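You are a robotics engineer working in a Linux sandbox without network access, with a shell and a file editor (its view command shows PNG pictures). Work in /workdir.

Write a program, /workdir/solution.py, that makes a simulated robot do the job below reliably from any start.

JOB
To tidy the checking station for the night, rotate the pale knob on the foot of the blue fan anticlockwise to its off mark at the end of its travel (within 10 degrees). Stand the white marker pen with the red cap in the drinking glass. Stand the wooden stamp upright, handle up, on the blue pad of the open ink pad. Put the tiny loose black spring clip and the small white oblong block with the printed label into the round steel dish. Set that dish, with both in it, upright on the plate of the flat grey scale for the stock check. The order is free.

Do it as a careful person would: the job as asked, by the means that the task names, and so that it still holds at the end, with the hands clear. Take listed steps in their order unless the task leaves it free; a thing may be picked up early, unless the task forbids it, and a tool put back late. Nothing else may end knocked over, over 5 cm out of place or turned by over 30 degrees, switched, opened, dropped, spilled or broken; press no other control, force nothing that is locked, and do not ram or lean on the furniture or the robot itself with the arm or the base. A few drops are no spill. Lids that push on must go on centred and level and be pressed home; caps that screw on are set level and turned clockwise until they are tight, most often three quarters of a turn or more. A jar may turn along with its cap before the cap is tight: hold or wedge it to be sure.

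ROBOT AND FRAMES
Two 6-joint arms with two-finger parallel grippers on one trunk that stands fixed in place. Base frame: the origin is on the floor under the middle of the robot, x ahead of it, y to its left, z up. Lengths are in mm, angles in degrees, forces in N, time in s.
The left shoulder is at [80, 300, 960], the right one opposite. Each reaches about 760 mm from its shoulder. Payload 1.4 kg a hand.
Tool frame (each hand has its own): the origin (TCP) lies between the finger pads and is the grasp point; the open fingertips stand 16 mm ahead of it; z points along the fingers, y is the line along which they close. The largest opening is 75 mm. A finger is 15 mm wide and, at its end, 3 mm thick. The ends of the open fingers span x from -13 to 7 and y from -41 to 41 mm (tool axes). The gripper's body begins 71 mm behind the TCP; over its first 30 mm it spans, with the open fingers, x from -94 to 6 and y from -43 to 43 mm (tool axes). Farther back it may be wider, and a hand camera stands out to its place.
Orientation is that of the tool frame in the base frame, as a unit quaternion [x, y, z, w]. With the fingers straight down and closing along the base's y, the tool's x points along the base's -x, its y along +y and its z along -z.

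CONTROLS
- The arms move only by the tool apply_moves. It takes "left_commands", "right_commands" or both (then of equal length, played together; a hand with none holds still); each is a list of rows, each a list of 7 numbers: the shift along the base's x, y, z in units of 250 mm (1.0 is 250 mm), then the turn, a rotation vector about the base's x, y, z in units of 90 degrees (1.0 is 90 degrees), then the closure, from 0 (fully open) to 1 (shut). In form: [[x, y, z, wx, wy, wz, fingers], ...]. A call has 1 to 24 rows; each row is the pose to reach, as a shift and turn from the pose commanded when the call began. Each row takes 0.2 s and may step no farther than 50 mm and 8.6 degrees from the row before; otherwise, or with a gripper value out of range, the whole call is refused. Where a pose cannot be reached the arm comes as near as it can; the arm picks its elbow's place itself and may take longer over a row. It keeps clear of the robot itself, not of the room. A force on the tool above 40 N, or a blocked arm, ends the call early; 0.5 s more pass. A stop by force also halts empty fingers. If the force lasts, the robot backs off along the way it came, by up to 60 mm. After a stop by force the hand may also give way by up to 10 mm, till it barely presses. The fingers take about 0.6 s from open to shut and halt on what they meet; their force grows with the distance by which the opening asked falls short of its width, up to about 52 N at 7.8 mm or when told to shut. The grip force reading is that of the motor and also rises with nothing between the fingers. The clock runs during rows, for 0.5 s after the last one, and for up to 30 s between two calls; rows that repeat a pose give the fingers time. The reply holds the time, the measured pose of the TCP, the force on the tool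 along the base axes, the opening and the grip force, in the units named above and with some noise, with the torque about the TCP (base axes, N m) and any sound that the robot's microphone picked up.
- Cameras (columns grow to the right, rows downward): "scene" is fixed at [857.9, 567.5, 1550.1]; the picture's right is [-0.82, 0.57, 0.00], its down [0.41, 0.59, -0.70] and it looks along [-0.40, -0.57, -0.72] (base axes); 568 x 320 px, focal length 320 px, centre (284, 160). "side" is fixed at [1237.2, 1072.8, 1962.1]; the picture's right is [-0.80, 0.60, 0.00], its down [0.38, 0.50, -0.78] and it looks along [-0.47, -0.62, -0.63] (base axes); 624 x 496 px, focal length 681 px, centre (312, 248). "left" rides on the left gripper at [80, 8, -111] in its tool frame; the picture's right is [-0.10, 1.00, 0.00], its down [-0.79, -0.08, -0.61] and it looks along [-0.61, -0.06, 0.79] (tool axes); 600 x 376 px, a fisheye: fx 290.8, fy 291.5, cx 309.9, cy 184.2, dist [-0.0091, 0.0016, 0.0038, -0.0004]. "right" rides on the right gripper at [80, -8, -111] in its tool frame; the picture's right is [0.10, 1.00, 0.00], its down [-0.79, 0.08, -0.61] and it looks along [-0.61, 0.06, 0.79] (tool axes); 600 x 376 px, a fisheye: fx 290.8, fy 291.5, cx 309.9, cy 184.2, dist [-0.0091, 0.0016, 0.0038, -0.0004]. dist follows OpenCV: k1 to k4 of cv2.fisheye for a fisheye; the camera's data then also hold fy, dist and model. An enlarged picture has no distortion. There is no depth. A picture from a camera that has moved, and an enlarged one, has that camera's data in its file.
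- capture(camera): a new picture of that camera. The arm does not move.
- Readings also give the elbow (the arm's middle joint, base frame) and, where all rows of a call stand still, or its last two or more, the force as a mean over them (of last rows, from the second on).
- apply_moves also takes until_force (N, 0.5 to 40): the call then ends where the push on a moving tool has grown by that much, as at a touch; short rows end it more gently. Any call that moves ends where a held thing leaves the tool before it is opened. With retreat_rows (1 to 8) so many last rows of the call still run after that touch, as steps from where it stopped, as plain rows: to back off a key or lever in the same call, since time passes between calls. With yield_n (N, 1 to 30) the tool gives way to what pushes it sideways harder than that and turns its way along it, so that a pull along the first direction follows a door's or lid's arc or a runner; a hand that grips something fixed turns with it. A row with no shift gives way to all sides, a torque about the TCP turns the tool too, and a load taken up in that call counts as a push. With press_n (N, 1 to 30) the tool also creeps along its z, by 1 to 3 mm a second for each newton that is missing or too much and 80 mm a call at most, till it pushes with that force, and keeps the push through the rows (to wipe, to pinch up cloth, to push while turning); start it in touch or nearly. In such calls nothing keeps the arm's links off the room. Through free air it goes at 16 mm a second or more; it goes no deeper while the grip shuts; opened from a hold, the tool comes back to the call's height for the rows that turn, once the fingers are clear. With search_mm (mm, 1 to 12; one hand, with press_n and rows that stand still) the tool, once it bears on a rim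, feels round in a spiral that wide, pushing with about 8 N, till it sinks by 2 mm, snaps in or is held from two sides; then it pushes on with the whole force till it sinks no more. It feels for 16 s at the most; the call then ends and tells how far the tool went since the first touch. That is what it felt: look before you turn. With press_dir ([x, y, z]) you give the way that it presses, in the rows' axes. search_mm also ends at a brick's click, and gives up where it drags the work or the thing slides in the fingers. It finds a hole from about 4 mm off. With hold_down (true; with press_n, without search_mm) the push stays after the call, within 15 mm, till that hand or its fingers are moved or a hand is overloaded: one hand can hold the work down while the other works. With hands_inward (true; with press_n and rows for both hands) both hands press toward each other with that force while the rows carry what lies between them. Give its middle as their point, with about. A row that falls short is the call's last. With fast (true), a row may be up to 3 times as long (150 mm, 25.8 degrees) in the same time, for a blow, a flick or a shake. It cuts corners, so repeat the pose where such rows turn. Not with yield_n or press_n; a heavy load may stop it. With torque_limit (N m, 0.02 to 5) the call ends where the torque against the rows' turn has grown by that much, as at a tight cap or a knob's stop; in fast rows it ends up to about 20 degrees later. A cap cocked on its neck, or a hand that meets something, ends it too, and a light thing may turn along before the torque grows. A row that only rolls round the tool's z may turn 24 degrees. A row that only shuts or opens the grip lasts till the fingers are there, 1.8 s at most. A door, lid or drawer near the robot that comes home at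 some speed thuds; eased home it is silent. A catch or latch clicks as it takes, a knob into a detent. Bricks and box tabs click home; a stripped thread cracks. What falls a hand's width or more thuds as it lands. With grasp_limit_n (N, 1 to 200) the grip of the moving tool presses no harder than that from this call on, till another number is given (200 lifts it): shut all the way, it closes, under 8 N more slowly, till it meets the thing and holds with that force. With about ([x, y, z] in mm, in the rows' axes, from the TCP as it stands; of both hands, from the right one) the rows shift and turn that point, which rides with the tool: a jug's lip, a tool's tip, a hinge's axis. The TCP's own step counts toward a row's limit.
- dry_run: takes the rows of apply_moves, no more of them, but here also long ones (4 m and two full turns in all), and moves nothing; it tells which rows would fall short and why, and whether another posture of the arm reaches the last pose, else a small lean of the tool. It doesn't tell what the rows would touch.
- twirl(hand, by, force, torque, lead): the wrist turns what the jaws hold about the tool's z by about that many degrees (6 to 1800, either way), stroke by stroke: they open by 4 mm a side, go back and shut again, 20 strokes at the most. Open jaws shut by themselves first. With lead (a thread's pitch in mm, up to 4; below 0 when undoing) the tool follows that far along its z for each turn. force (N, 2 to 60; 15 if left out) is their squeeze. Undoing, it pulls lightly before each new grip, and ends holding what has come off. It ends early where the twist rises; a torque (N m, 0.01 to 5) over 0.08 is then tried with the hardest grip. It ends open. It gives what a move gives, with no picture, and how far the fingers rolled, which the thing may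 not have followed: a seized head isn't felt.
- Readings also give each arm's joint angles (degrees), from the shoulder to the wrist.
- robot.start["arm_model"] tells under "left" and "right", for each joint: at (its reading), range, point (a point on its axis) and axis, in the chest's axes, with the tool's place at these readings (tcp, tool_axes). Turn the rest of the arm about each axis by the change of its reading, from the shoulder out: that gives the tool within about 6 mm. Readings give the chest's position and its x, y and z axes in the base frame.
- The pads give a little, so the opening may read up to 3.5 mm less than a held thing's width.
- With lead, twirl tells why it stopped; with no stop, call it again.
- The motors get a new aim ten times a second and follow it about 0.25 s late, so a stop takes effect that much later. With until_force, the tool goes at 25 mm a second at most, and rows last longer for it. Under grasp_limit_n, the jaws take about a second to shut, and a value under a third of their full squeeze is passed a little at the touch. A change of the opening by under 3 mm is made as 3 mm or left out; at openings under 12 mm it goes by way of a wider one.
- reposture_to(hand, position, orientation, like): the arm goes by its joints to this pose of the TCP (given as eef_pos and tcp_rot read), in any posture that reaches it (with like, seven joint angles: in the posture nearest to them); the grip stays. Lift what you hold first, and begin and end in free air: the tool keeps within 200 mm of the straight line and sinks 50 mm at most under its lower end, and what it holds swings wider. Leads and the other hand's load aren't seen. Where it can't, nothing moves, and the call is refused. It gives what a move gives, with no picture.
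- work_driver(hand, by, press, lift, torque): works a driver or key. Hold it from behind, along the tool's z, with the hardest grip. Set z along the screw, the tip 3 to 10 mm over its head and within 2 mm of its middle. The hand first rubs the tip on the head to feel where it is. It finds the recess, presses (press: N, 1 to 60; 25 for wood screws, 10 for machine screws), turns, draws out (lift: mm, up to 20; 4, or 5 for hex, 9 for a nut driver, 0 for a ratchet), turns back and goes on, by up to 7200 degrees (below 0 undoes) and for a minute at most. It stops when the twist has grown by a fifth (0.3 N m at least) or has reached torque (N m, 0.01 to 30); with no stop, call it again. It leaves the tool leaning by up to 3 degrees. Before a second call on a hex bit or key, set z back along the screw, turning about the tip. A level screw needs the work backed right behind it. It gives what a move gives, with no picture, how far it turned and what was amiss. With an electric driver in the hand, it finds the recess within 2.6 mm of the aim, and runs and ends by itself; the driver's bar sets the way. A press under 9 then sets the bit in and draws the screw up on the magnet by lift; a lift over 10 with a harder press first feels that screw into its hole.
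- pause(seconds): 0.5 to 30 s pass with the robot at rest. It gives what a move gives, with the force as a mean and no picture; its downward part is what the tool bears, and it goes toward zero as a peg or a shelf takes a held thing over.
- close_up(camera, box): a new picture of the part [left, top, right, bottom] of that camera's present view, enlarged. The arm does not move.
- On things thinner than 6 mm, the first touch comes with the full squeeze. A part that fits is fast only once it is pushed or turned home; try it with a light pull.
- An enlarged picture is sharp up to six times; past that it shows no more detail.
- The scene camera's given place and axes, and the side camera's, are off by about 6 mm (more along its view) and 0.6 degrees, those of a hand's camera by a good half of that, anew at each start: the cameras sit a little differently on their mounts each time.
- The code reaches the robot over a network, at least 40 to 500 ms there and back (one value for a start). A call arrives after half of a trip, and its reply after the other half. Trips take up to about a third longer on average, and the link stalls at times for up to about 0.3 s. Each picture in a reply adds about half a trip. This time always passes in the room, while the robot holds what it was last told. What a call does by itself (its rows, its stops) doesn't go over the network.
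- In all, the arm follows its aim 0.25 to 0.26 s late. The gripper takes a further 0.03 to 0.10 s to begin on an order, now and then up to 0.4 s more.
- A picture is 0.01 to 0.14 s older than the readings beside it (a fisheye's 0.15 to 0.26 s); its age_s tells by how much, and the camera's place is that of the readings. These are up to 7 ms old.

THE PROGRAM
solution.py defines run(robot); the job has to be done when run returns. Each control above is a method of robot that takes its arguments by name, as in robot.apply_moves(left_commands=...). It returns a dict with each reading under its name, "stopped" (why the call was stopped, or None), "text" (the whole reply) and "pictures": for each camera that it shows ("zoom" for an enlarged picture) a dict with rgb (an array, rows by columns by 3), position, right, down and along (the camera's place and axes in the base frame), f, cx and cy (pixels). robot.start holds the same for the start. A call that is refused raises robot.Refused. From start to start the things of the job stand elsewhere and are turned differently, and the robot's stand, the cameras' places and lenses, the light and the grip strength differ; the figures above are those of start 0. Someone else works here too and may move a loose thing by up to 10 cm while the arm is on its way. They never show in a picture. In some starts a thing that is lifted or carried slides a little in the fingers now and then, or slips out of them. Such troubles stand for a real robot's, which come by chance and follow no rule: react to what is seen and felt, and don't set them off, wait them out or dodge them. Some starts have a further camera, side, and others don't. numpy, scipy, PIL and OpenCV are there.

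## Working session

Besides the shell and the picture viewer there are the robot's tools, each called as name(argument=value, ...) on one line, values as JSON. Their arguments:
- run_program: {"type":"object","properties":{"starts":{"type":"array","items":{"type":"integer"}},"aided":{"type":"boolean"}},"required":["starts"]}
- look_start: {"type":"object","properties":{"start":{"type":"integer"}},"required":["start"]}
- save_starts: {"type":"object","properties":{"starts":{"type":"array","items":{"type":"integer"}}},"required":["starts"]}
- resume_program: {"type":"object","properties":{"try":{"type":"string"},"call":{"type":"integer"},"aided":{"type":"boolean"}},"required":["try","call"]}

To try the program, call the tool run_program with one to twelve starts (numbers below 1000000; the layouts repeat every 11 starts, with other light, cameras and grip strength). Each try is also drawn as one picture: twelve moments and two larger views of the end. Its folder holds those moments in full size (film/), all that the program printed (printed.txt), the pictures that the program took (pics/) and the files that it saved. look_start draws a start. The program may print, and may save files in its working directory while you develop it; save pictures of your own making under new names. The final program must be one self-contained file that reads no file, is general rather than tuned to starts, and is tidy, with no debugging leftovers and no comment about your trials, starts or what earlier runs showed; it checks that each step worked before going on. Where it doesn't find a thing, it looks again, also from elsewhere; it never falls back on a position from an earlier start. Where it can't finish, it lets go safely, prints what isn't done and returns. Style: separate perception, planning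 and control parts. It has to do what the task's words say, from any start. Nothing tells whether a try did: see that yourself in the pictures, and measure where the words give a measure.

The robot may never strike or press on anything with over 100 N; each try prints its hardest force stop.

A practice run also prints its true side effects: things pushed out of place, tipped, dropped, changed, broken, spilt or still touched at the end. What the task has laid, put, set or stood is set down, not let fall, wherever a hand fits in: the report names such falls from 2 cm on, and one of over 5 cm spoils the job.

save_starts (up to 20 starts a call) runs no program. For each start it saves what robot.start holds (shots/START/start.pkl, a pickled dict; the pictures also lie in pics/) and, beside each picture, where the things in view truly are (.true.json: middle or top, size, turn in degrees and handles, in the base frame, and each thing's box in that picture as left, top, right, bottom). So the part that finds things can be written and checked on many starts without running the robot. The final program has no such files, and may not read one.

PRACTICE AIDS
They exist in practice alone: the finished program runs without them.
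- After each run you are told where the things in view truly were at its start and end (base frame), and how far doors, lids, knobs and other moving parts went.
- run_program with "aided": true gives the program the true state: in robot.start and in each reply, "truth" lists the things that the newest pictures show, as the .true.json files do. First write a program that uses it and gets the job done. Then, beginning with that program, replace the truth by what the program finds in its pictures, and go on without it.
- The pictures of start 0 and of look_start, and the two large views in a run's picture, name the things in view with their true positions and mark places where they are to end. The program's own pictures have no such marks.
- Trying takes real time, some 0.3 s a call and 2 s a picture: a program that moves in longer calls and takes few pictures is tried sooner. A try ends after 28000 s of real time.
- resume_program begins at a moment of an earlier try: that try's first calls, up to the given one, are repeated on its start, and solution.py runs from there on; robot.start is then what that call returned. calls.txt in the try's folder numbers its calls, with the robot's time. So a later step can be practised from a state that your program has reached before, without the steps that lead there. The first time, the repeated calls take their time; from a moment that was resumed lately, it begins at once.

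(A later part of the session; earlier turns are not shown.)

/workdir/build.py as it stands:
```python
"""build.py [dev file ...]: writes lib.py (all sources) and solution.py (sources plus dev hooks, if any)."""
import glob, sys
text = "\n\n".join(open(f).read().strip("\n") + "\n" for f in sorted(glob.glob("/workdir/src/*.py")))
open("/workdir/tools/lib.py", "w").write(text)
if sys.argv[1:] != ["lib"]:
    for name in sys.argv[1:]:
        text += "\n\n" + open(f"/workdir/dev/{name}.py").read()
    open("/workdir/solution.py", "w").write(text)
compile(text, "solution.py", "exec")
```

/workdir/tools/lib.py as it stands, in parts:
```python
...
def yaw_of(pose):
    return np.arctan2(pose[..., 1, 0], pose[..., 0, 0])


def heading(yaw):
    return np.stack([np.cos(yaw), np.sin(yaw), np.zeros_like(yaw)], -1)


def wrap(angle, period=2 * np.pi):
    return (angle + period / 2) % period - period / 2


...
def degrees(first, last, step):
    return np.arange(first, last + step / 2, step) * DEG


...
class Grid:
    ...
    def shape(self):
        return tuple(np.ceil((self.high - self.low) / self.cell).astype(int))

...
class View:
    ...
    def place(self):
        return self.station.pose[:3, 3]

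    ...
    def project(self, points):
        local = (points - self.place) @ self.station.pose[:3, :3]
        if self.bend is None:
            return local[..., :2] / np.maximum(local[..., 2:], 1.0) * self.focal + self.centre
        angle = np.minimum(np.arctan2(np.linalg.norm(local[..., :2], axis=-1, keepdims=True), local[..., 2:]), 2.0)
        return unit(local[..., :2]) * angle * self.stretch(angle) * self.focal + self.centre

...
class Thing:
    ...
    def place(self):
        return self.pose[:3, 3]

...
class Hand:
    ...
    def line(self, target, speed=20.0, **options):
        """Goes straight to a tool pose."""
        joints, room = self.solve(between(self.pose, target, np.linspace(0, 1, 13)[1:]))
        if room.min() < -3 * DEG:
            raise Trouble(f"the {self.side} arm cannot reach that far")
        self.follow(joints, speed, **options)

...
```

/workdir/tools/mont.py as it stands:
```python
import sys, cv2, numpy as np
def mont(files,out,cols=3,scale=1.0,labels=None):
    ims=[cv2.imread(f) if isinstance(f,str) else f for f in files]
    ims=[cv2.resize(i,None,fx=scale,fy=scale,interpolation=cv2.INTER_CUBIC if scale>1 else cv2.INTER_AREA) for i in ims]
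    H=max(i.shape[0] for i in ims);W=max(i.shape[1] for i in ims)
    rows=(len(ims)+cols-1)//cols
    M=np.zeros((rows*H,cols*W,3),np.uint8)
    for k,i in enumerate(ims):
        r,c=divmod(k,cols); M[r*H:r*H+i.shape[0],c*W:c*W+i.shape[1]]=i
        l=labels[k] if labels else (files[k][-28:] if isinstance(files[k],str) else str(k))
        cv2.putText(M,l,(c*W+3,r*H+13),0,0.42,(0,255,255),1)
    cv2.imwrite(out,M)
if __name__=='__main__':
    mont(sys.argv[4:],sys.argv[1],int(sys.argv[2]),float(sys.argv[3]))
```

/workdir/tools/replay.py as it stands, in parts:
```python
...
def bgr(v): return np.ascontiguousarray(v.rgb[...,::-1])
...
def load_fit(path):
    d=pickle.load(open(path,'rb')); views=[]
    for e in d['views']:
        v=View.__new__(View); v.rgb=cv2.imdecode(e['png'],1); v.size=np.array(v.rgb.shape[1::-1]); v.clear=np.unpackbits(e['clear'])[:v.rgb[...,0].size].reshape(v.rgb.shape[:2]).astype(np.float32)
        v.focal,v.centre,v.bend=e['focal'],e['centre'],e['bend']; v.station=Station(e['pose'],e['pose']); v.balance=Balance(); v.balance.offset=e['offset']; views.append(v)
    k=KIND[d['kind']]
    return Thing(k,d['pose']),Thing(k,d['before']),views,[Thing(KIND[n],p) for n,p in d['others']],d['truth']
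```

View /workdir/v/a.png

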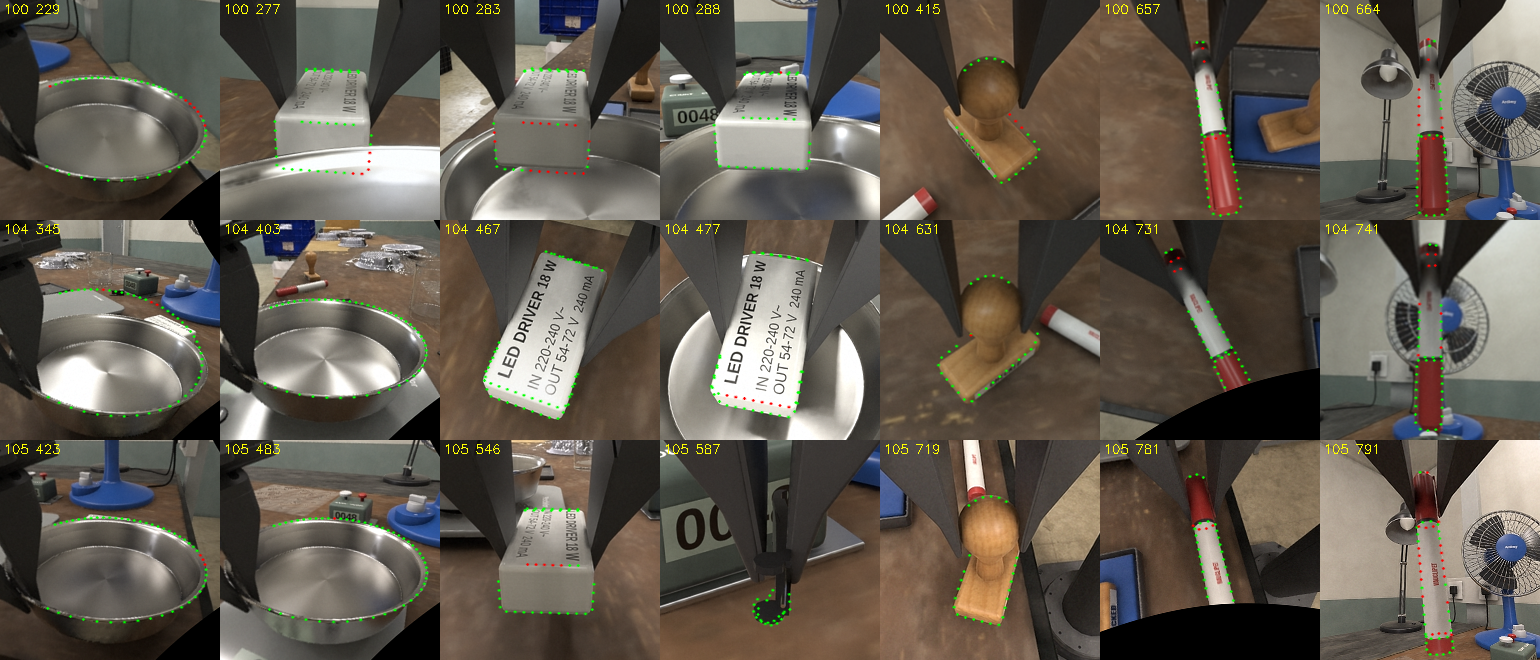

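```bash
cd /workdir && cat > /tmp/k1.py <<'E'
import sys,glob; sys.path.insert(0,'/workdir/tools')
from replay import *
ims=[];lab=[]
for f in ['105/fit_068','105/fit_1013','104/'+sorted(glob.glob('runs/009_start104/fit_0*_knob.pkl'))[0][-16:-9],'100/'+sorted(glob.glob('runs/009_start100/fit_0*_knob.pkl'))[0][-16:-9]]:
    t,b,vs,o,T=load_fit(f'runs/009_start{f}_knob.pkl')
    now=T['desk fan speed dial']['now']; zero=yaw_of(t.pose)+np.radians(now); zero=np.radians(125)+wrap(zero-np.radians(125),np.pi)
    a=zero+degrees(-240,119.5,.5); r=np.arange(14,38,.2)
    P=t.place+r[:,None,None]*heading(a)[None]+36*Z
    for v in vs[:2]:
        im=cv2.remap(bgr(v),v.project(P).astype(np.float32),None,cv2.INTER_CUBIC)
        for k in range(0,720,60): cv2.line(im,(k,100),(k,120),(0,255,255) if k!=480 else (0,0,255))
        ims.append(im); lab.append(f+f" {np.degrees(zero):.0f}")
mont(ims,'v/a.png',2,labels=lab)
E
OMP_NUM_THREADS=1 python /tmp/k1.py
```

```text
(no output)
```

View /workdir/v/a.png

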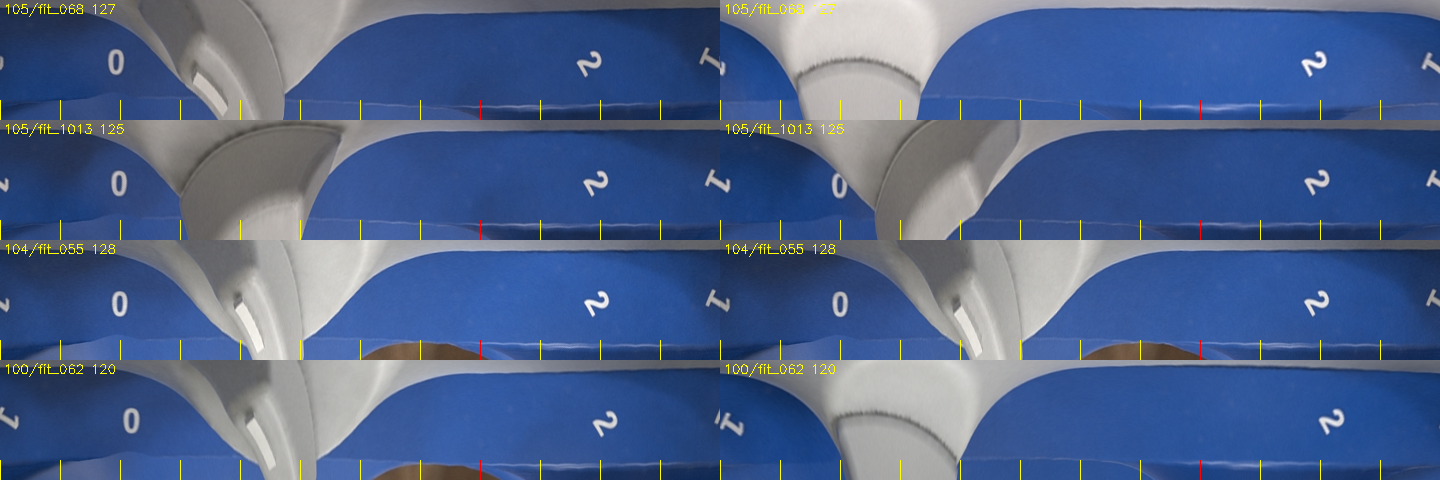

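```bash
cd /workdir && cat > /tmp/m1.py <<'E'
import sys,glob; sys.path.insert(0,'/workdir/tools')
from replay import *
ims=[];lab=[]
for f in sorted(glob.glob('runs/009_start10[45]/fit_*confirm*.pkl')):
    t,b,vs,o,T=load_fit(f)
    for v in vs:
        if v.place[2]>1400:
            im=bgr(v).copy(); im[v.clear<.5]=im[v.clear<.5]*(.6,.6,.6)+(0,0,100); ims.append(cv2.resize(im,(300,300*im.shape[0]//im.shape[1]))); lab.append(f[14:-4]+f" f{v.focal[0]:.0f}")
mont(ims[:15],'v/a.png',5,labels=lab)
E
OMP_NUM_THREADS=1 python /tmp/m1.py
```

```text
(no output)
```

View /workdir/v/a.png

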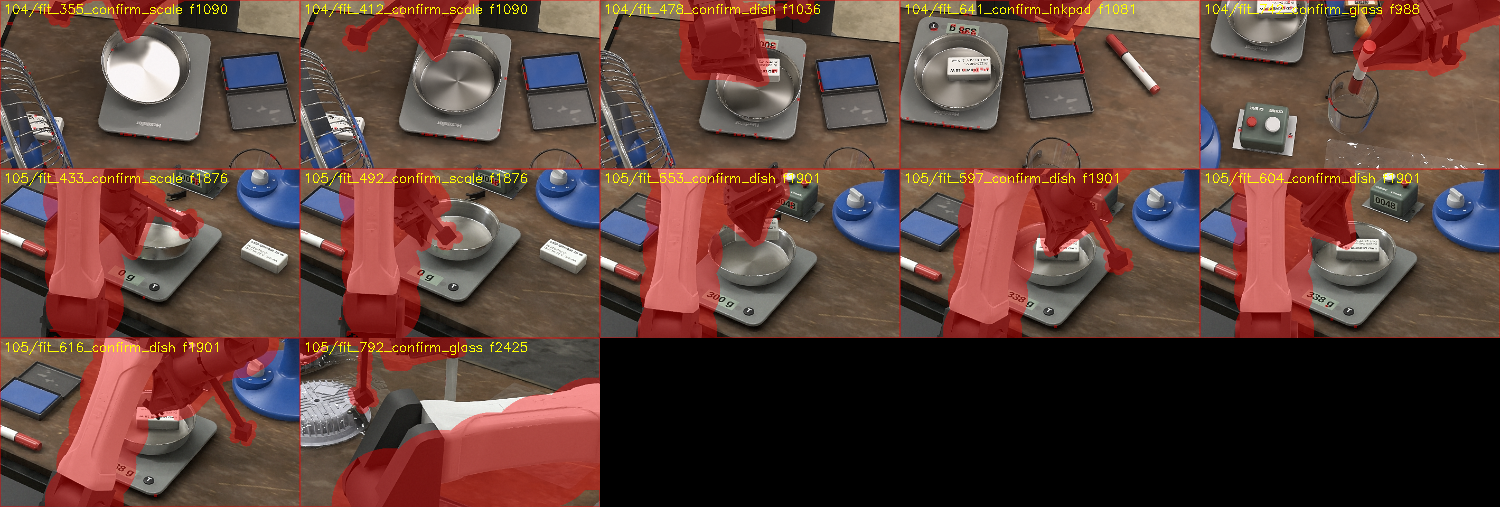

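```bash
cd /workdir && wc -l src/*.py dev/trace.py build.py tools/*.py && cat src/a_geometry.py src/b_cameras.py
```

```text
   246 src/a_geometry.py
   375 src/b_cameras.py
   521 src/c_things.py
   330 src/d_planning.py
   198 src/e_control.py
   279 src/f_job.py
    88 dev/trace.py
     9 build.py
    27 tools/cam.py
    45 tools/dev.py
    27 tools/fitm.py
    32 tools/kin.py
  1955 tools/lib.py
    14 tools/mont.py
   132 tools/replay.py
    84 tools/sfm.py
    14 tools/tab.py
  4376 total
"""Tidy the checking station: fan off, pen in the glass, stamp on its pad, parts in the dish, dish on the scale.

The parts of this file, in order: geometry and the robot's model, perception (cameras, self-calibration,
finding things), planning (obstacles, grasps, routes), control (the hands) and the job itself.
Lengths are in mm and angles in radians. Poses are 4 x 4 matrices in the base frame.
"""
import copy
import itertools
from dataclasses import dataclass, field
from functools import cached_property

import cv2
import numpy as np
from scipy.spatial import ConvexHull
from scipy.spatial.transform import Rotation

BENCH = 760.0
SIDES = ("left", "right")
FULL_OPENING = 75.0
X, Y, Z = np.eye(3)
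DEG = np.pi / 180


class Trouble(Exception):
    """A step cannot go on as planned."""


# ======================================================================================================
# Geometry and the robot's model
# ======================================================================================================

def unit(vectors):
    return vectors / (np.linalg.norm(vectors, axis=-1, keepdims=True) + 1e-12)


def shift(offset):
    offset = np.asarray(offset, float)
    pose = np.tile(np.eye(4), offset.shape[:-1] + (1, 1))
    pose[..., :3, 3] = offset
    return pose


def twist(vector):
    """The turn by a rotation vector, as a pose."""
    vector = np.asarray(vector, float)
    pose = np.tile(np.eye(4), vector.shape[:-1] + (1, 1))
    pose[..., :3, :3] = Rotation.from_rotvec(vector.reshape(-1, 3)).as_matrix().reshape(vector.shape + (3,))
    return pose


def turn(axis, angle):
    return twist(np.asarray(angle, float)[..., None] * axis)


def rotation_between(start, end):
    """The rotation vector, in base axes, that turns one pose's axes into the other's."""
    change = end[..., :3, :3] @ np.swapaxes(start[..., :3, :3], -1, -2)
    return Rotation.from_matrix(change.reshape(-1, 3, 3)).as_rotvec().reshape(change.shape[:-1])


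def apply(pose, points):
    """Points (n x 3) moved by a pose, or by each of many."""
    return points @ np.swapaxes(pose[..., :3, :3], -1, -2) + pose[..., None, :3, 3]


def inverse(pose):
    return np.linalg.inv(pose)


def moved(pose, offset):
    return shift(offset) @ pose


def pivoted(pose, point, vector):
    """A pose turned about a point by a rotation vector."""
    return shift(point) @ twist(vector) @ shift(-point) @ pose


def yaw_of(pose):
    return np.arctan2(pose[..., 1, 0], pose[..., 0, 0])


def heading(yaw):
    return np.stack([np.cos(yaw), np.sin(yaw), np.zeros_like(yaw)], -1)


def wrap(angle, period=2 * np.pi):
    return (angle + period / 2) % period - period / 2


def between(start, end, shares):
    """Poses on the straight way from one pose to another."""
    shares = np.asarray(shares, float)[:, None]
    poses = twist(shares * rotation_between(start, end)) @ start
    poses[:, :3, 3] = start[:3, 3] + shares * (end[:3, 3] - start[:3, 3])
    return poses


def tool_axes(yaw, pitch, roll=0.0):
    """Fingers that lean from straight down by pitch toward the heading yaw, rolled about themselves."""
    return turn(Z, yaw) @ turn(Y, np.pi - np.asarray(pitch)) @ turn(Z, roll)


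def combinations(*ranges):
    """One flat array for each range, which together run through all their combinations."""
    return [grid.ravel() for grid in np.meshgrid(*ranges, indexing="ij")]


def degrees(first, last, step):
    return np.arange(first, last + step / 2, step) * DEG


def box_corners(low, high):
    return np.array(list(itertools.product(*zip(low, high))), float)


def circle(radius, height, count=36):
    return radius * heading(np.arange(count) * 2 * np.pi / count) + height * Z


class Chain:
    """An arm's kinematics: a turning base, three joints in one plane, and a wrist whose axes meet."""

    SQUARE = np.radians([0, 0, 90, 0, 90, 0])
    PLAIN_AXES = np.array([Z, Y, Y, Y, Z, X])
    MASSES = np.array([0, 1.4, 1.0, 0.45, 0.4, 0.7])

    def __init__(self, model, chest):
        self.base = np.eye(4)
        self.live = [i for i, axis in enumerate(model["axis"]) if any(axis)]
        self.limits = np.radians(model["range"])[self.live]
        self.points = np.array(model["point"])[self.live] + chest
        self.axes = unit(np.array(model["axis"], float)[self.live])
        tool = shift(np.add(model["tcp"], chest))
        tool[:3, :3] = np.transpose(model["tool_axes"])
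        links = self.links(2 * self.SQUARE - np.radians(model["at"])[self.live])
        self.points = apply(links, self.points[:, None])[:, 0]
        self.axes = np.round(np.einsum("jab,jb->ja", links[:, :3, :3], self.axes))
        self.tool = links[5] @ tool
        self.tool[:3, :3] = np.round(self.tool[:3, :3])
        self.points[:, 1] = self.tool[1, 3] = self.points[0, 1]
        self.wrist = np.array([self.points[4, 0], self.points[0, 1], self.points[5, 2]])
        self.centres = np.vstack([(self.points[:4] + self.points[1:5]) / 2, self.points[5],
                                  apply(self.tool, np.array([[-35, 0, -90]]))])

    def links(self, joints):
        """How each link has moved since the square posture."""
        motion, links = self.base, []
        for j, (point, axis) in enumerate(zip(self.points, self.axes)):
            motion = motion @ shift(point) @ turn(axis, joints[..., j] - self.SQUARE[j]) @ shift(-point)
            links.append(motion)
        return np.stack(links, -3)

    def forward(self, joints):
        return self.links(joints)[..., 5, :, :] @ self.tool

    def solve(self, pose):
        """The joints for tool poses, and the room left to the nearest joint limit (below 0: out of reach)."""
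        motion = inverse(self.base) @ pose @ inverse(self.tool)
        wrist = apply(motion, self.wrist[None])[..., 0, :] - self.points[0]
        swing = np.arctan2(wrist[..., 1], wrist[..., 0])
        m = turn(Z, -swing) @ motion
        pitch = np.arctan2(-m[..., 2, 0], m[..., 0, 0])
        shoulder, upper, fore = np.diff(self.points[:4], axis=0)
        hand = self.wrist[0] - self.points[3, 0]
        out = np.hypot(wrist[..., 0], wrist[..., 1]) - hand * np.cos(pitch) - shoulder[0]
        up = wrist[..., 2] + hand * np.sin(pitch) - shoulder[2]
        a, b = np.linalg.norm(upper), np.linalg.norm(fore)
        cosine = (out ** 2 + up ** 2 - a ** 2 - b ** 2) / (2 * a * b)
        bend = np.arccos(np.clip(cosine, -1, 1))
        lean = np.arctan2(out, up) - np.arctan2(b * np.sin(bend), a + b * np.cos(bend))
        elbow = bend - np.arctan2(fore[0], fore[2])
        plain = np.stack([swing, lean, elbow, wrap(pitch - lean - elbow), np.arcsin(np.clip(m[..., 1, 0], -1, 1)),
                          np.arctan2(-m[..., 1, 2], m[..., 1, 1])], -1)
        joints = self.SQUARE + plain * np.sum(self.axes * self.PLAIN_AXES, -1)
        room = np.minimum(joints - self.limits[:, 0], self.limits[:, 1] - joints).min(-1)
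        return joints, np.minimum(room, (bend - 12 * DEG) / 2)

    def jacobian(self, joints, point):
        """How a point riding on the tool shifts (rows 0 to 2) and turns (3 to 5) with each joint."""
        links = self.links(joints)
        axes = np.einsum("...jab,jb->...ja", links[..., :3, :3], self.axes)
        levers = point[..., None, :] - apply(links, self.points[:, None])[..., 0, :]
        return np.swapaxes(np.concatenate(np.broadcast_arrays(np.cross(axes, levers), axes), -1), -1, -2)

    def weight(self, joints):
        """The torque (N m) of the arm's own weight on each joint."""
        centres = apply(self.links(joints), self.centres[:, None])[..., 0, :]
        lifts = self.jacobian(joints[..., None, :], centres)[..., 2, :]
        return -9.81e-3 * np.sum(lifts * self.MASSES[:, None] * np.tri(6), -2)


FINGER_SLICES = ((16, -7, 3), (6, -17, 5), (-5, -27, 7), (-18, -40, 13), (-31, -52, 18), (-44, -65, 24),
                 (-57, -96, 31), (-72, -98, 32))
PALM_SLICES = ((-68, -98, 10, 50), (-80, -98, 10, 50), (-93, -98, 10, 50), (-94, -74, -14, 30), (-120, -74, -14, 30))
FINGER_EDGE = 6.0


def gripper_slices(opening):
    """Both fingers and the palm, each as a row of rectangles across the tool's z."""
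    fingers = [np.array([box_corners((back, side * opening / 2, z), (FINGER_EDGE, side * (opening / 2 + thick), z))[::2]
                         for z, back, thick in FINGER_SLICES]) for side in (-1, 1)]
    palm = np.array([box_corners((low, -half, z), (high, half, z))[::2] for z, low, high, half in PALM_SLICES])
    return fingers + [palm]


def finger_points(opening, reach=-75):
    """Points along the edges and faces of both fingers, back to the depth reach."""
    points = []
    for slices in gripper_slices(opening)[:2]:
        slices = np.concatenate([slices, (slices[:-1] + slices[1:])[:5] / 2])
        for corners in slices[slices[:, 0, 2] >= reach]:
            for share in np.linspace(0, 1, 2 + int((corners[2, 0] - corners[0, 0]) / 25)):
                points.extend(corners[:2] + share * (corners[2:] - corners[:2]))
    return np.array(points)


class Body:
    """An arm's bulk, as balls on its links."""

    def __init__(self, chain, lens):
        self.chain = chain
        cube = apply(lens, box_corners((-9, -9, -22), (9, 9, -4)))
        stalk = np.linspace((-10, 0, -121), cube.mean(0), 7)
        palm = np.array(list(itertools.product((-86, -58, -30, -2), (-38, -13, 13, 38), (-81,))))
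        motor = np.linspace((-44, 0, -110), (-44, 0, -185), 4)
        self.on_tool = self.balls((cube, 4), (stalk, 6), (palm, 14), (np.array([[-84, 0, -102]]), 18), (motor, 32))
        joints = chain.points
        self.on_links = {1: self.balls((np.linspace(joints[1], joints[2], 6), 42)),
                         2: self.balls((np.linspace(joints[2], joints[3], 6), 42)),
                         3: self.balls((chain.wrist + np.outer((48, 75), Z), 40))}

    @staticmethod
    def balls(*groups):
        return (np.vstack([centres for centres, _ in groups]),
                np.concatenate([np.full(len(centres), float(radius)) for centres, radius in groups]))

    def bulk(self, joints):
        """The centres and radii of the balls of everything but the fingers."""
        links = self.chain.links(joints)
        groups = [(links[..., 5, :, :] @ self.chain.tool, self.on_tool)]
        groups += [(links[..., link, :, :], balls) for link, balls in self.on_links.items()]
        return (np.concatenate([apply(pose, centres) for pose, (centres, _) in groups], -2),
                np.concatenate([radii for _, (_, radii) in groups]))


# ======================================================================================================
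# Perception: cameras and self-calibration
# ======================================================================================================

def camera_pose(picture):
    pose = shift(picture["position"])
    axes = np.transpose([picture["right"], picture["down"], picture["along"]])
    pose[:3, :3] = Rotation.from_matrix(axes).as_matrix()
    return pose


def blur(image, sigma):
    return cv2.GaussianBlur(image, (0, 0), sigma)


def sample(image, pixels):
    """An image's values at an array (rows x columns x 2) of pixel positions; 0 outside of it."""
    return cv2.remap(image, np.clip(pixels, -9e3, 9e3).astype(np.float32), None, cv2.INTER_LINEAR)


def fill_hull(image, pixels, value):
    cv2.fillConvexPoly(image, cv2.convexHull(np.clip(pixels, -3e3, 3e3).round().astype(np.int32)), value)


def square(size):
    return np.ones((size, size), np.uint8)


def bench_wood(rgb):
    """Which pixels have the bench's brown."""
    red, green, blue = cv2.split(np.log(blur(rgb.astype(np.float32), 1.0) + 4))
    return (red - green > 0.13) & (red - green < 0.6) & (green - blue > 0.06) & (green - blue < 0.6) & (red > 3.5)


@dataclass
class Grid:
    """Square cells over a rectangle of the base frame's plan; rows run along x."""

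    low: np.ndarray
    high: np.ndarray
    cell: float

    @property
    def shape(self):
        return tuple(np.ceil((self.high - self.low) / self.cell).astype(int))

    def places(self, cells):
        return self.low + self.cell * np.asarray(cells, float)

    def pixels(self, points):
        return ((points[..., :2] - self.low) / self.cell)[..., ::-1]


@dataclass(eq=False)
class Station:
    """A place from which pictures were taken: as read, and as best known."""

    read: np.ndarray
    pose: np.ndarray
    side: str = None
    joints: np.ndarray = None
    drift: np.ndarray = None


class Balance:
    """Takes a camera's brightness and colour cast out of its pictures, by the colour that it sees the bench in."""

    WOOD = np.array([0, 0.21, 0.2])

    def __init__(self):
        self.offset = np.zeros(3, np.float32)

    def tints(self, rgb):
        """Log brightness over that of the wood, log red over green and log green over blue."""
        mix = np.array([[1 / 3, 1, 0], [1 / 3, -1, 1], [1 / 3, 0, -1]], np.float32)
        return np.log(rgb.astype(np.float32) + 4) @ mix - self.offset

    def learn(self, views):
        grid, wood = Grid(np.array([340.0, -300.0]), np.array([780.0, 450.0]), 5.0), []
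        for view in views:
            pixels, coarseness = view.plan_pixels(grid, BENCH)
            seen = (sample(view.clear * bench_wood(view.rgb), pixels) > 0.99) & (coarseness < 4)
            wood.append(sample(view.rgb, pixels)[seen])
        self.offset += np.median(self.tints(np.vstack(wood)), 0) - self.WOOD


class View:
    """A picture, with its lens and the station that it was taken from."""

    def __init__(self, picture, station, balance):
        self.balance = balance
        self.rgb = np.ascontiguousarray(picture["rgb"][..., :3], np.uint8)
        self.station = station
        self.focal = np.array([picture["f"], picture.get("fy", picture["f"])])
        self.centre = np.array([picture["cx"], picture["cy"]]) - 0.5
        self.bend = np.array(picture["dist"]) if picture.get("model") == "fisheye" else None
        self.size = np.array(self.rgb.shape[1::-1])
        self.clear = cv2.erode((self.rgb.max(-1) > 0).astype(np.float32), square(5), borderValue=0)

    @property
    def place(self):
        return self.station.pose[:3, 3]

    def tints(self, pixels, stride):
        """The balanced tints at pixel positions that lie about stride pixels apart."""
        return self.balance.tints(sample(blur(self.rgb, max(0.45 * stride, 0.6)), pixels))

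    def shows(self, corners):
        """The share of a box, given by its corners, that is in plain view."""
        points = np.vstack([corners, (corners + corners.mean(0)) / 2])
        return sample(self.clear, self.project(points)[None]).mean()

    def stretch(self, angle):
        return 1 + angle ** 2 * np.polyval(self.bend[::-1], angle ** 2)

    def project(self, points):
        local = (points - self.place) @ self.station.pose[:3, :3]
        if self.bend is None:
            return local[..., :2] / np.maximum(local[..., 2:], 1.0) * self.focal + self.centre
        angle = np.minimum(np.arctan2(np.linalg.norm(local[..., :2], axis=-1, keepdims=True), local[..., 2:]), 2.0)
        return unit(local[..., :2]) * angle * self.stretch(angle) * self.focal + self.centre

    def rays(self, pixels):
        """The directions, in the camera's own axes, that pixels look along."""
        flat = (pixels - self.centre) / self.focal
        if self.bend is None:
            return unit(np.concatenate([flat, np.ones_like(flat[..., :1])], -1))
        angle = radius = np.linalg.norm(flat, axis=-1, keepdims=True)
        for _ in range(5):
            angle = radius / self.stretch(angle)
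        return np.concatenate([unit(flat) * np.sin(angle), np.cos(angle)], -1)

    def plan_pixels(self, grid, height):
        """Where the cells of a grid at some height lie in the picture, and how many mm a pixel spans there."""
        stride = 4
        rows, columns = grid.shape
        spans = [np.arange(-1, count // stride + 2) * stride + (stride - 1) / 2 for count in grid.shape]
        places = grid.places(np.stack(np.meshgrid(*spans, indexing="ij"), -1))
        points = np.dstack([places, np.full(places.shape[:2], height)])
        grain = np.sum((points - self.place) ** 2, -1) / max(self.place[2] - height, 1.0) / self.focal[0]
        coarse = np.dstack([self.project(points), grain]).astype(np.float32)
        fine = cv2.resize(coarse, None, fx=stride, fy=stride)[stride:stride + rows, stride:stride + columns]
        return fine[..., :2], fine[..., 2]

    def hide_balls(self, centres, radii):
        distances = np.linalg.norm(centres - self.place, axis=-1)
        ahead = (centres - self.place) @ self.station.pose[:3, 2] > 0.3 * distances
        sizes = 1.15 * self.focal[0] * (radii + 4) / distances
        for pixel, size in zip(self.project(centres[ahead]), sizes[ahead]):
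            cv2.circle(self.clear, tuple(int(p) for p in pixel), int(size) + 1, 0, -1)

    def hide_hulls(self, hulls, margin):
        """Marks convex bodies as standing in the way, with a margin in mm."""
        for hull in hulls:
            if np.min((hull - self.place) @ self.station.pose[:3, 2]) > 5:
                grown = hull[:, None] + apply(self.station.pose, circle(margin, 0, 8)) - self.place
                fill_hull(self.clear, self.project(grown.reshape(-1, 3)), 0)


class ArmErrors:
    """How an arm and its camera truly stand, against what the motors read.

    Each joint is off by a constant, gives under its load and has some play. The camera sits a little off its mount,
    and so does the arm's base.
    """

    USUAL = np.r_[np.radians([[0] * 6, [0, 0.03, 0.12, 0.15, 0.1, 0.12], [-0.12, 0, 0, 0, -0.06, 0]]).ravel(),
                  np.zeros(9), np.radians([0, -0.9, 0])]
    SPREAD = np.r_[np.radians([[1.2, 0.6, 0.7, 2.5, 2.2, 3], [0.01, 0.03, 0.08, 0.15, 0.12, 0.1],
                               [0.03, 0.01, 0.01, 0.02, 0.04, 0.04]]).ravel(),
                   2.5, 2.5, 3, np.radians([0.35] * 3), 2, 2, 2, np.radians([0.3, 0.4, 0.1])]

    def __init__(self, nominal, lens):
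        self.nominal, self.chain, self.lens = nominal, copy.copy(nominal), lens
        self.values = np.zeros(len(self.USUAL))
        self.change(self.USUAL)
        self.sightings = []

    def change(self, step):
        self.values += step
        foot = self.chain.points[0]
        self.chain.base = shift(foot + self.values[24:27]) @ twist(self.values[27:]) @ shift(-foot)

    def causes(self, joints, drift):
        return np.stack(np.broadcast_arrays(1.0, self.nominal.weight(joints), drift), -2)

    def deviation(self, joints, drift):
        """True minus read joint angles; drift is the way that each joint last moved."""
        return np.sum(self.values[:18].reshape(3, 6) * self.causes(joints, drift), -2)

    def mount(self):
        return self.lens @ shift(self.values[18:21]) @ twist(self.values[21:24])

    def camera(self, station):
        """The camera's pose at a station, and how it changes with the values."""
        joints = station.joints + self.deviation(station.joints, station.drift)
        tool = self.chain.forward(joints) @ inverse(self.nominal.forward(station.joints)) @ station.read @ inverse(self.lens)
        pose = tool @ self.mount()
        by_joint = self.chain.jacobian(joints, pose[:3, 3])
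        by_base = np.eye(6)
        by_base[:3, 3:] = np.cross(np.eye(3), pose[:3, 3] - self.chain.points[0]).T
        slopes = [by_joint * cause for cause in self.causes(station.joints, station.drift)]
        return pose, np.hstack(slopes + [np.kron(np.eye(2), pose[:3, :3]), by_base])

    def fingertip_misses(self):
        """How far (mm) each fingertip lies beside the ray that it was seen along, and the slopes of that."""
        for ray, tip in self.sightings:
            local = apply(inverse(self.mount()), tip[None])[0]
            across = np.eye(3) - np.outer(ray, ray)
            slopes = np.zeros((3, len(self.values)))
            slopes[:, 18:24] = np.c_[-across, across @ np.cross(np.eye(3), local)]
            yield across @ local, slopes


FINGERTIP = np.array([5.5, 1.5, 15.5])


def find_fingertips(views, lens, opening):
    """The rays to both fingertips, from pictures of the same dark fingers over different backgrounds."""
    view, sightings = views[0], []
    brightest = blur(np.max([other.rgb.mean(-1) for other in views], 0).astype(np.float32), 1.0)
    to_base = view.station.pose @ inverse(lens)
    for side in (-1, 1):
        tip = (FINGERTIP + opening / 2 * Y) * (1, side, 1)
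        around = np.array([(0, 0, 0), (-10, side * 2, -22), (9, 0, 9), (5, -12, 5), (5, 12, 5)])
        end, root, *outside = view.project(apply(to_base, tip + around))
        scale = view.focal[0] / np.linalg.norm(tip - lens[:3, 3])
        dark, *lights = sample(blur(brightest, 2.0), np.array([[root, *outside]]))[0]
        light = min(lights)
        labels = cv2.connectedComponents((brightest < (dark + light) / 2).astype(np.uint8))[1]
        column, row = np.clip(root.astype(int), 0, view.size - 1)
        pixels = np.argwhere((labels == labels[row, column]) & (labels > 0))[:, ::-1]
        pixels = pixels[np.linalg.norm(pixels - end, axis=-1) < 14 * scale]
        if light > 1.3 * dark and len(pixels):
            pixel = pixels[pixels[:, 1] <= pixels[:, 1].min() + 0.6 * scale].mean(0)
            if np.linalg.norm(pixel - end) < 10 * scale:
                sightings.append((view.rays(pixel), tip))
    return sightings


class Calibration:
    """Finds the true poses of cameras and arms by laying all pictures of the bench's grain over each other."""

    GRID = Grid(np.array([220.0, -620.0]), np.array([940.0, 680.0]), 1.5)
    PATCH = 13
    FIXED_SPREAD = np.r_[20, 20, 10, np.radians([0.8, 0.8, 1.2])]
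    HAND_SPREAD = np.r_[0.5, 0.5, 0.5, np.radians([0.08] * 3)]

    def __init__(self, errors):
        self.errors = errors
        self.stations = []
        self.grains = {}
        self.ties = {}

    def grain(self, view):
        """The wood's grain seen from above, where it is seen well, and the camera pose that this assumes."""
        wood = cv2.morphologyEx(bench_wood(view.rgb).astype(np.uint8), cv2.MORPH_CLOSE, square(3))
        pixels, coarseness = view.plan_pixels(self.GRID, BENCH)
        seen = (sample(cv2.erode(wood, square(5)) * view.clear, pixels) > 0.99) & (coarseness < 3.2)
        shade = np.log(view.rgb[..., :2].mean(-1, dtype=np.float32) + 10)
        if seen.any():
            shade = blur(shade, float(np.clip(0.6 / np.median(coarseness[seen]), 0.3, 3)))
        weight = seen.astype(np.float32)
        shade = sample(shade, pixels) * weight
        fine, broad = (blur(shade, sigma) / (blur(weight, sigma) + 1e-6) for sigma in (0.8, 4))
        band = (fine - broad) * weight
        band = band / (np.sqrt(blur(band * band, 5)) + 0.004)
        return np.clip(band * 30, -127, 127).astype(np.int8), seen, view.station.pose.copy()

    def match(self, first, second, search):
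        """Pairs of rays, one from each view, to the same spots of the bench."""
        (image, seen, pose), (other, other_seen, other_pose) = self.grains[first], self.grains[second]
        half, reach = self.PATCH, int(search / self.GRID.cell) + 1
        cover = cv2.blur((seen & other_seen).astype(np.float32), (2 * half + 1,) * 2)
        image, other = image.astype(np.float32), np.pad(other, reach).astype(np.float32)
        stride = 11 if (cover > 0.75).sum() < 25000 else 18
        found = []
        for i, j in np.argwhere(cover[half:-half:stride, half:-half:stride] > 0.75) * stride:
            window = other[i:i + 2 * (half + reach) + 1, j:j + 2 * (half + reach) + 1]
            fit = cv2.matchTemplate(window, image[i:i + 2 * half + 1, j:j + 2 * half + 1], cv2.TM_CCOEFF_NORMED)
            u, v = np.unravel_index(fit.argmax(), fit.shape)
            if fit[u, v] > 0.45 and 0 < min(u, v) and max(u, v) < 2 * reach:
                du, dv = ((a - c) / (2 * (a - 2 * b + c) - 1e-9) for a, b, c in (fit[u - 1:u + 2, v], fit[u, v - 1:v + 2]))
                found.append([(i + half, j + half), (i + half + u + du - reach, j + half + v + dv - reach)])
        if len(found) < 7:
            return None
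        here, there = (np.ascontiguousarray(self.GRID.places(cells)) for cells in np.swapaxes(found, 0, 1))
        warp, good = cv2.estimateAffine2D(here, there, ransacReprojThreshold=1.3 + search / 25)
        if warp is None or good.sum() < 7 or np.abs(warp[:, :2] - np.eye(2)).max() > 0.03 + search / 200:
            return None
        return [unit((np.insert(places[good[:, 0] > 0], 2, BENCH, 1) - at[:3, 3]) @ at[:3, :3])
                for places, at in ((here, pose), (there, other_pose))]

    def tie(self, view, search, most=6):
        """Ties a view to those others that share the most of the bench with it."""
        seen = self.grains[view][1][::4, ::4]
        shared = {other: np.sum(seen & grain[1][::4, ::4]) for other, grain in self.grains.items()
                  if other.station is not view.station}
        for other in sorted(shared, key=shared.get, reverse=True)[:most]:
            rays = self.match(view, other, search) if shared[other] > 120 else None
            self.ties.pop((other, view), None)
            self.ties.pop((view, other), None)
            if rays:
                self.ties[view, other] = rays

    def add(self, views, searches):
        """Takes in new views, with one round of matching for each search radius."""
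        for view in views:
            if view.station not in self.stations:
                self.stations.append(view.station)
        for search in searches:
            for view in views:
                self.grains[view] = self.grain(view)
            for view in views:
                self.tie(view, search)
            self.adjust(search)

    @staticmethod
    def bench_spots(station, rays):
        """Where rays meet the bench, and how those spots move with the camera."""
        rays = rays @ station.pose[:3, :3].T
        reach = rays * (BENCH - station.pose[2, 3]) / rays[:, 2:]
        by_shift = np.concatenate([np.tile(np.eye(2), (len(rays), 1, 1)), -rays[:, :2, None] / rays[:, 2:, None]], 2)
        return (station.pose[:3, 3] + reach)[:, :2], np.concatenate([by_shift, np.cross(reach[:, None], by_shift)], 2)

    def equations(self, tolerance):
        """Weighted residuals, each with its slopes and the unknowns (stations, then arms) that they belong to."""
        count = len(ArmErrors.USUAL)
        at = {station: 6 * i + np.arange(6) for i, station in enumerate(self.stations)}
        at.update({side: 6 * len(self.stations) + count * i + np.arange(count) for i, side in enumerate(SIDES)})
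        for views, rays in self.ties.items():
            (here, slope), (there, other_slope) = (self.bench_spots(v.station, r) for v, r in zip(views, rays))
            weight = 1 / np.sqrt(1 + np.sum((here - there) ** 2, -1, keepdims=True) / tolerance ** 2) / 0.9
            slopes = np.concatenate([slope, -other_slope], 2) * weight[..., None]
            yield ((here - there) * weight).ravel(), slopes.reshape(-1, 12), np.r_[at[views[0].station], at[views[1].station]]
        latest = {station.side: station for station in self.stations}
        for station in self.stations:
            if station.side:
                expected, slopes = self.errors[station.side].camera(station)
                spread = self.HAND_SPREAD * (0.3 if station is latest[station.side] else 1)
                slopes, unknowns = np.c_[np.eye(6), -slopes], np.r_[at[station], at[station.side]]
            else:
                expected, spread, slopes, unknowns = station.read, self.FIXED_SPREAD, np.eye(6), at[station]
            miss = np.r_[station.pose[:3, 3] - expected[:3, 3], rotation_between(expected, station.pose)]
            spread = spread * np.sqrt(1 + np.sum((miss / spread) ** 2) / (5 + 10 * tolerance) ** 2)
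            yield miss / spread, slopes / spread[:, None], unknowns
        for side, errors in self.errors.items():
            yield (errors.values - errors.USUAL) / errors.SPREAD, np.diag(1 / errors.SPREAD), at[side]
            for miss, slopes in errors.fingertip_misses():
                yield miss / 0.25, slopes / 0.25, at[side]

    def adjust(self, search):
        """Robust least squares over all stations and both arms' errors."""
        size = 6 * len(self.stations) + 2 * len(ArmErrors.USUAL)
        for tolerance in np.geomspace(search / 2, 0.5, 4 + int(search / 5)):
            normal, gradient = np.zeros((size, size)), np.zeros(size)
            for residuals, slopes, unknowns in self.equations(tolerance):
                normal[np.ix_(unknowns, unknowns)] += slopes.T @ slopes
                gradient[unknowns] += slopes.T @ residuals
            step = -np.linalg.solve(normal, gradient)
            for station, change in zip(self.stations, step.reshape(-1, 6)):
                station.pose = shift(station.pose[:3, 3] + change[:3]) @ twist(change[3:]) @ shift(-station.pose[:3, 3]) @ station.pose
            for side, change in zip(SIDES, step[6 * len(self.stations):].reshape(2, -1)):
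                self.errors[side].change(change)

    def support(self, station):
        """How many spots of the bench agree with a station's pose."""
        count = 0
        for views, rays in self.ties.items():
            if station in (views[0].station, views[1].station):
                here, there = (self.bench_spots(v.station, r)[0] for v, r in zip(views, rays))
                count += np.sum(np.linalg.norm(here - there, axis=-1) < 1.0)
        return count
```

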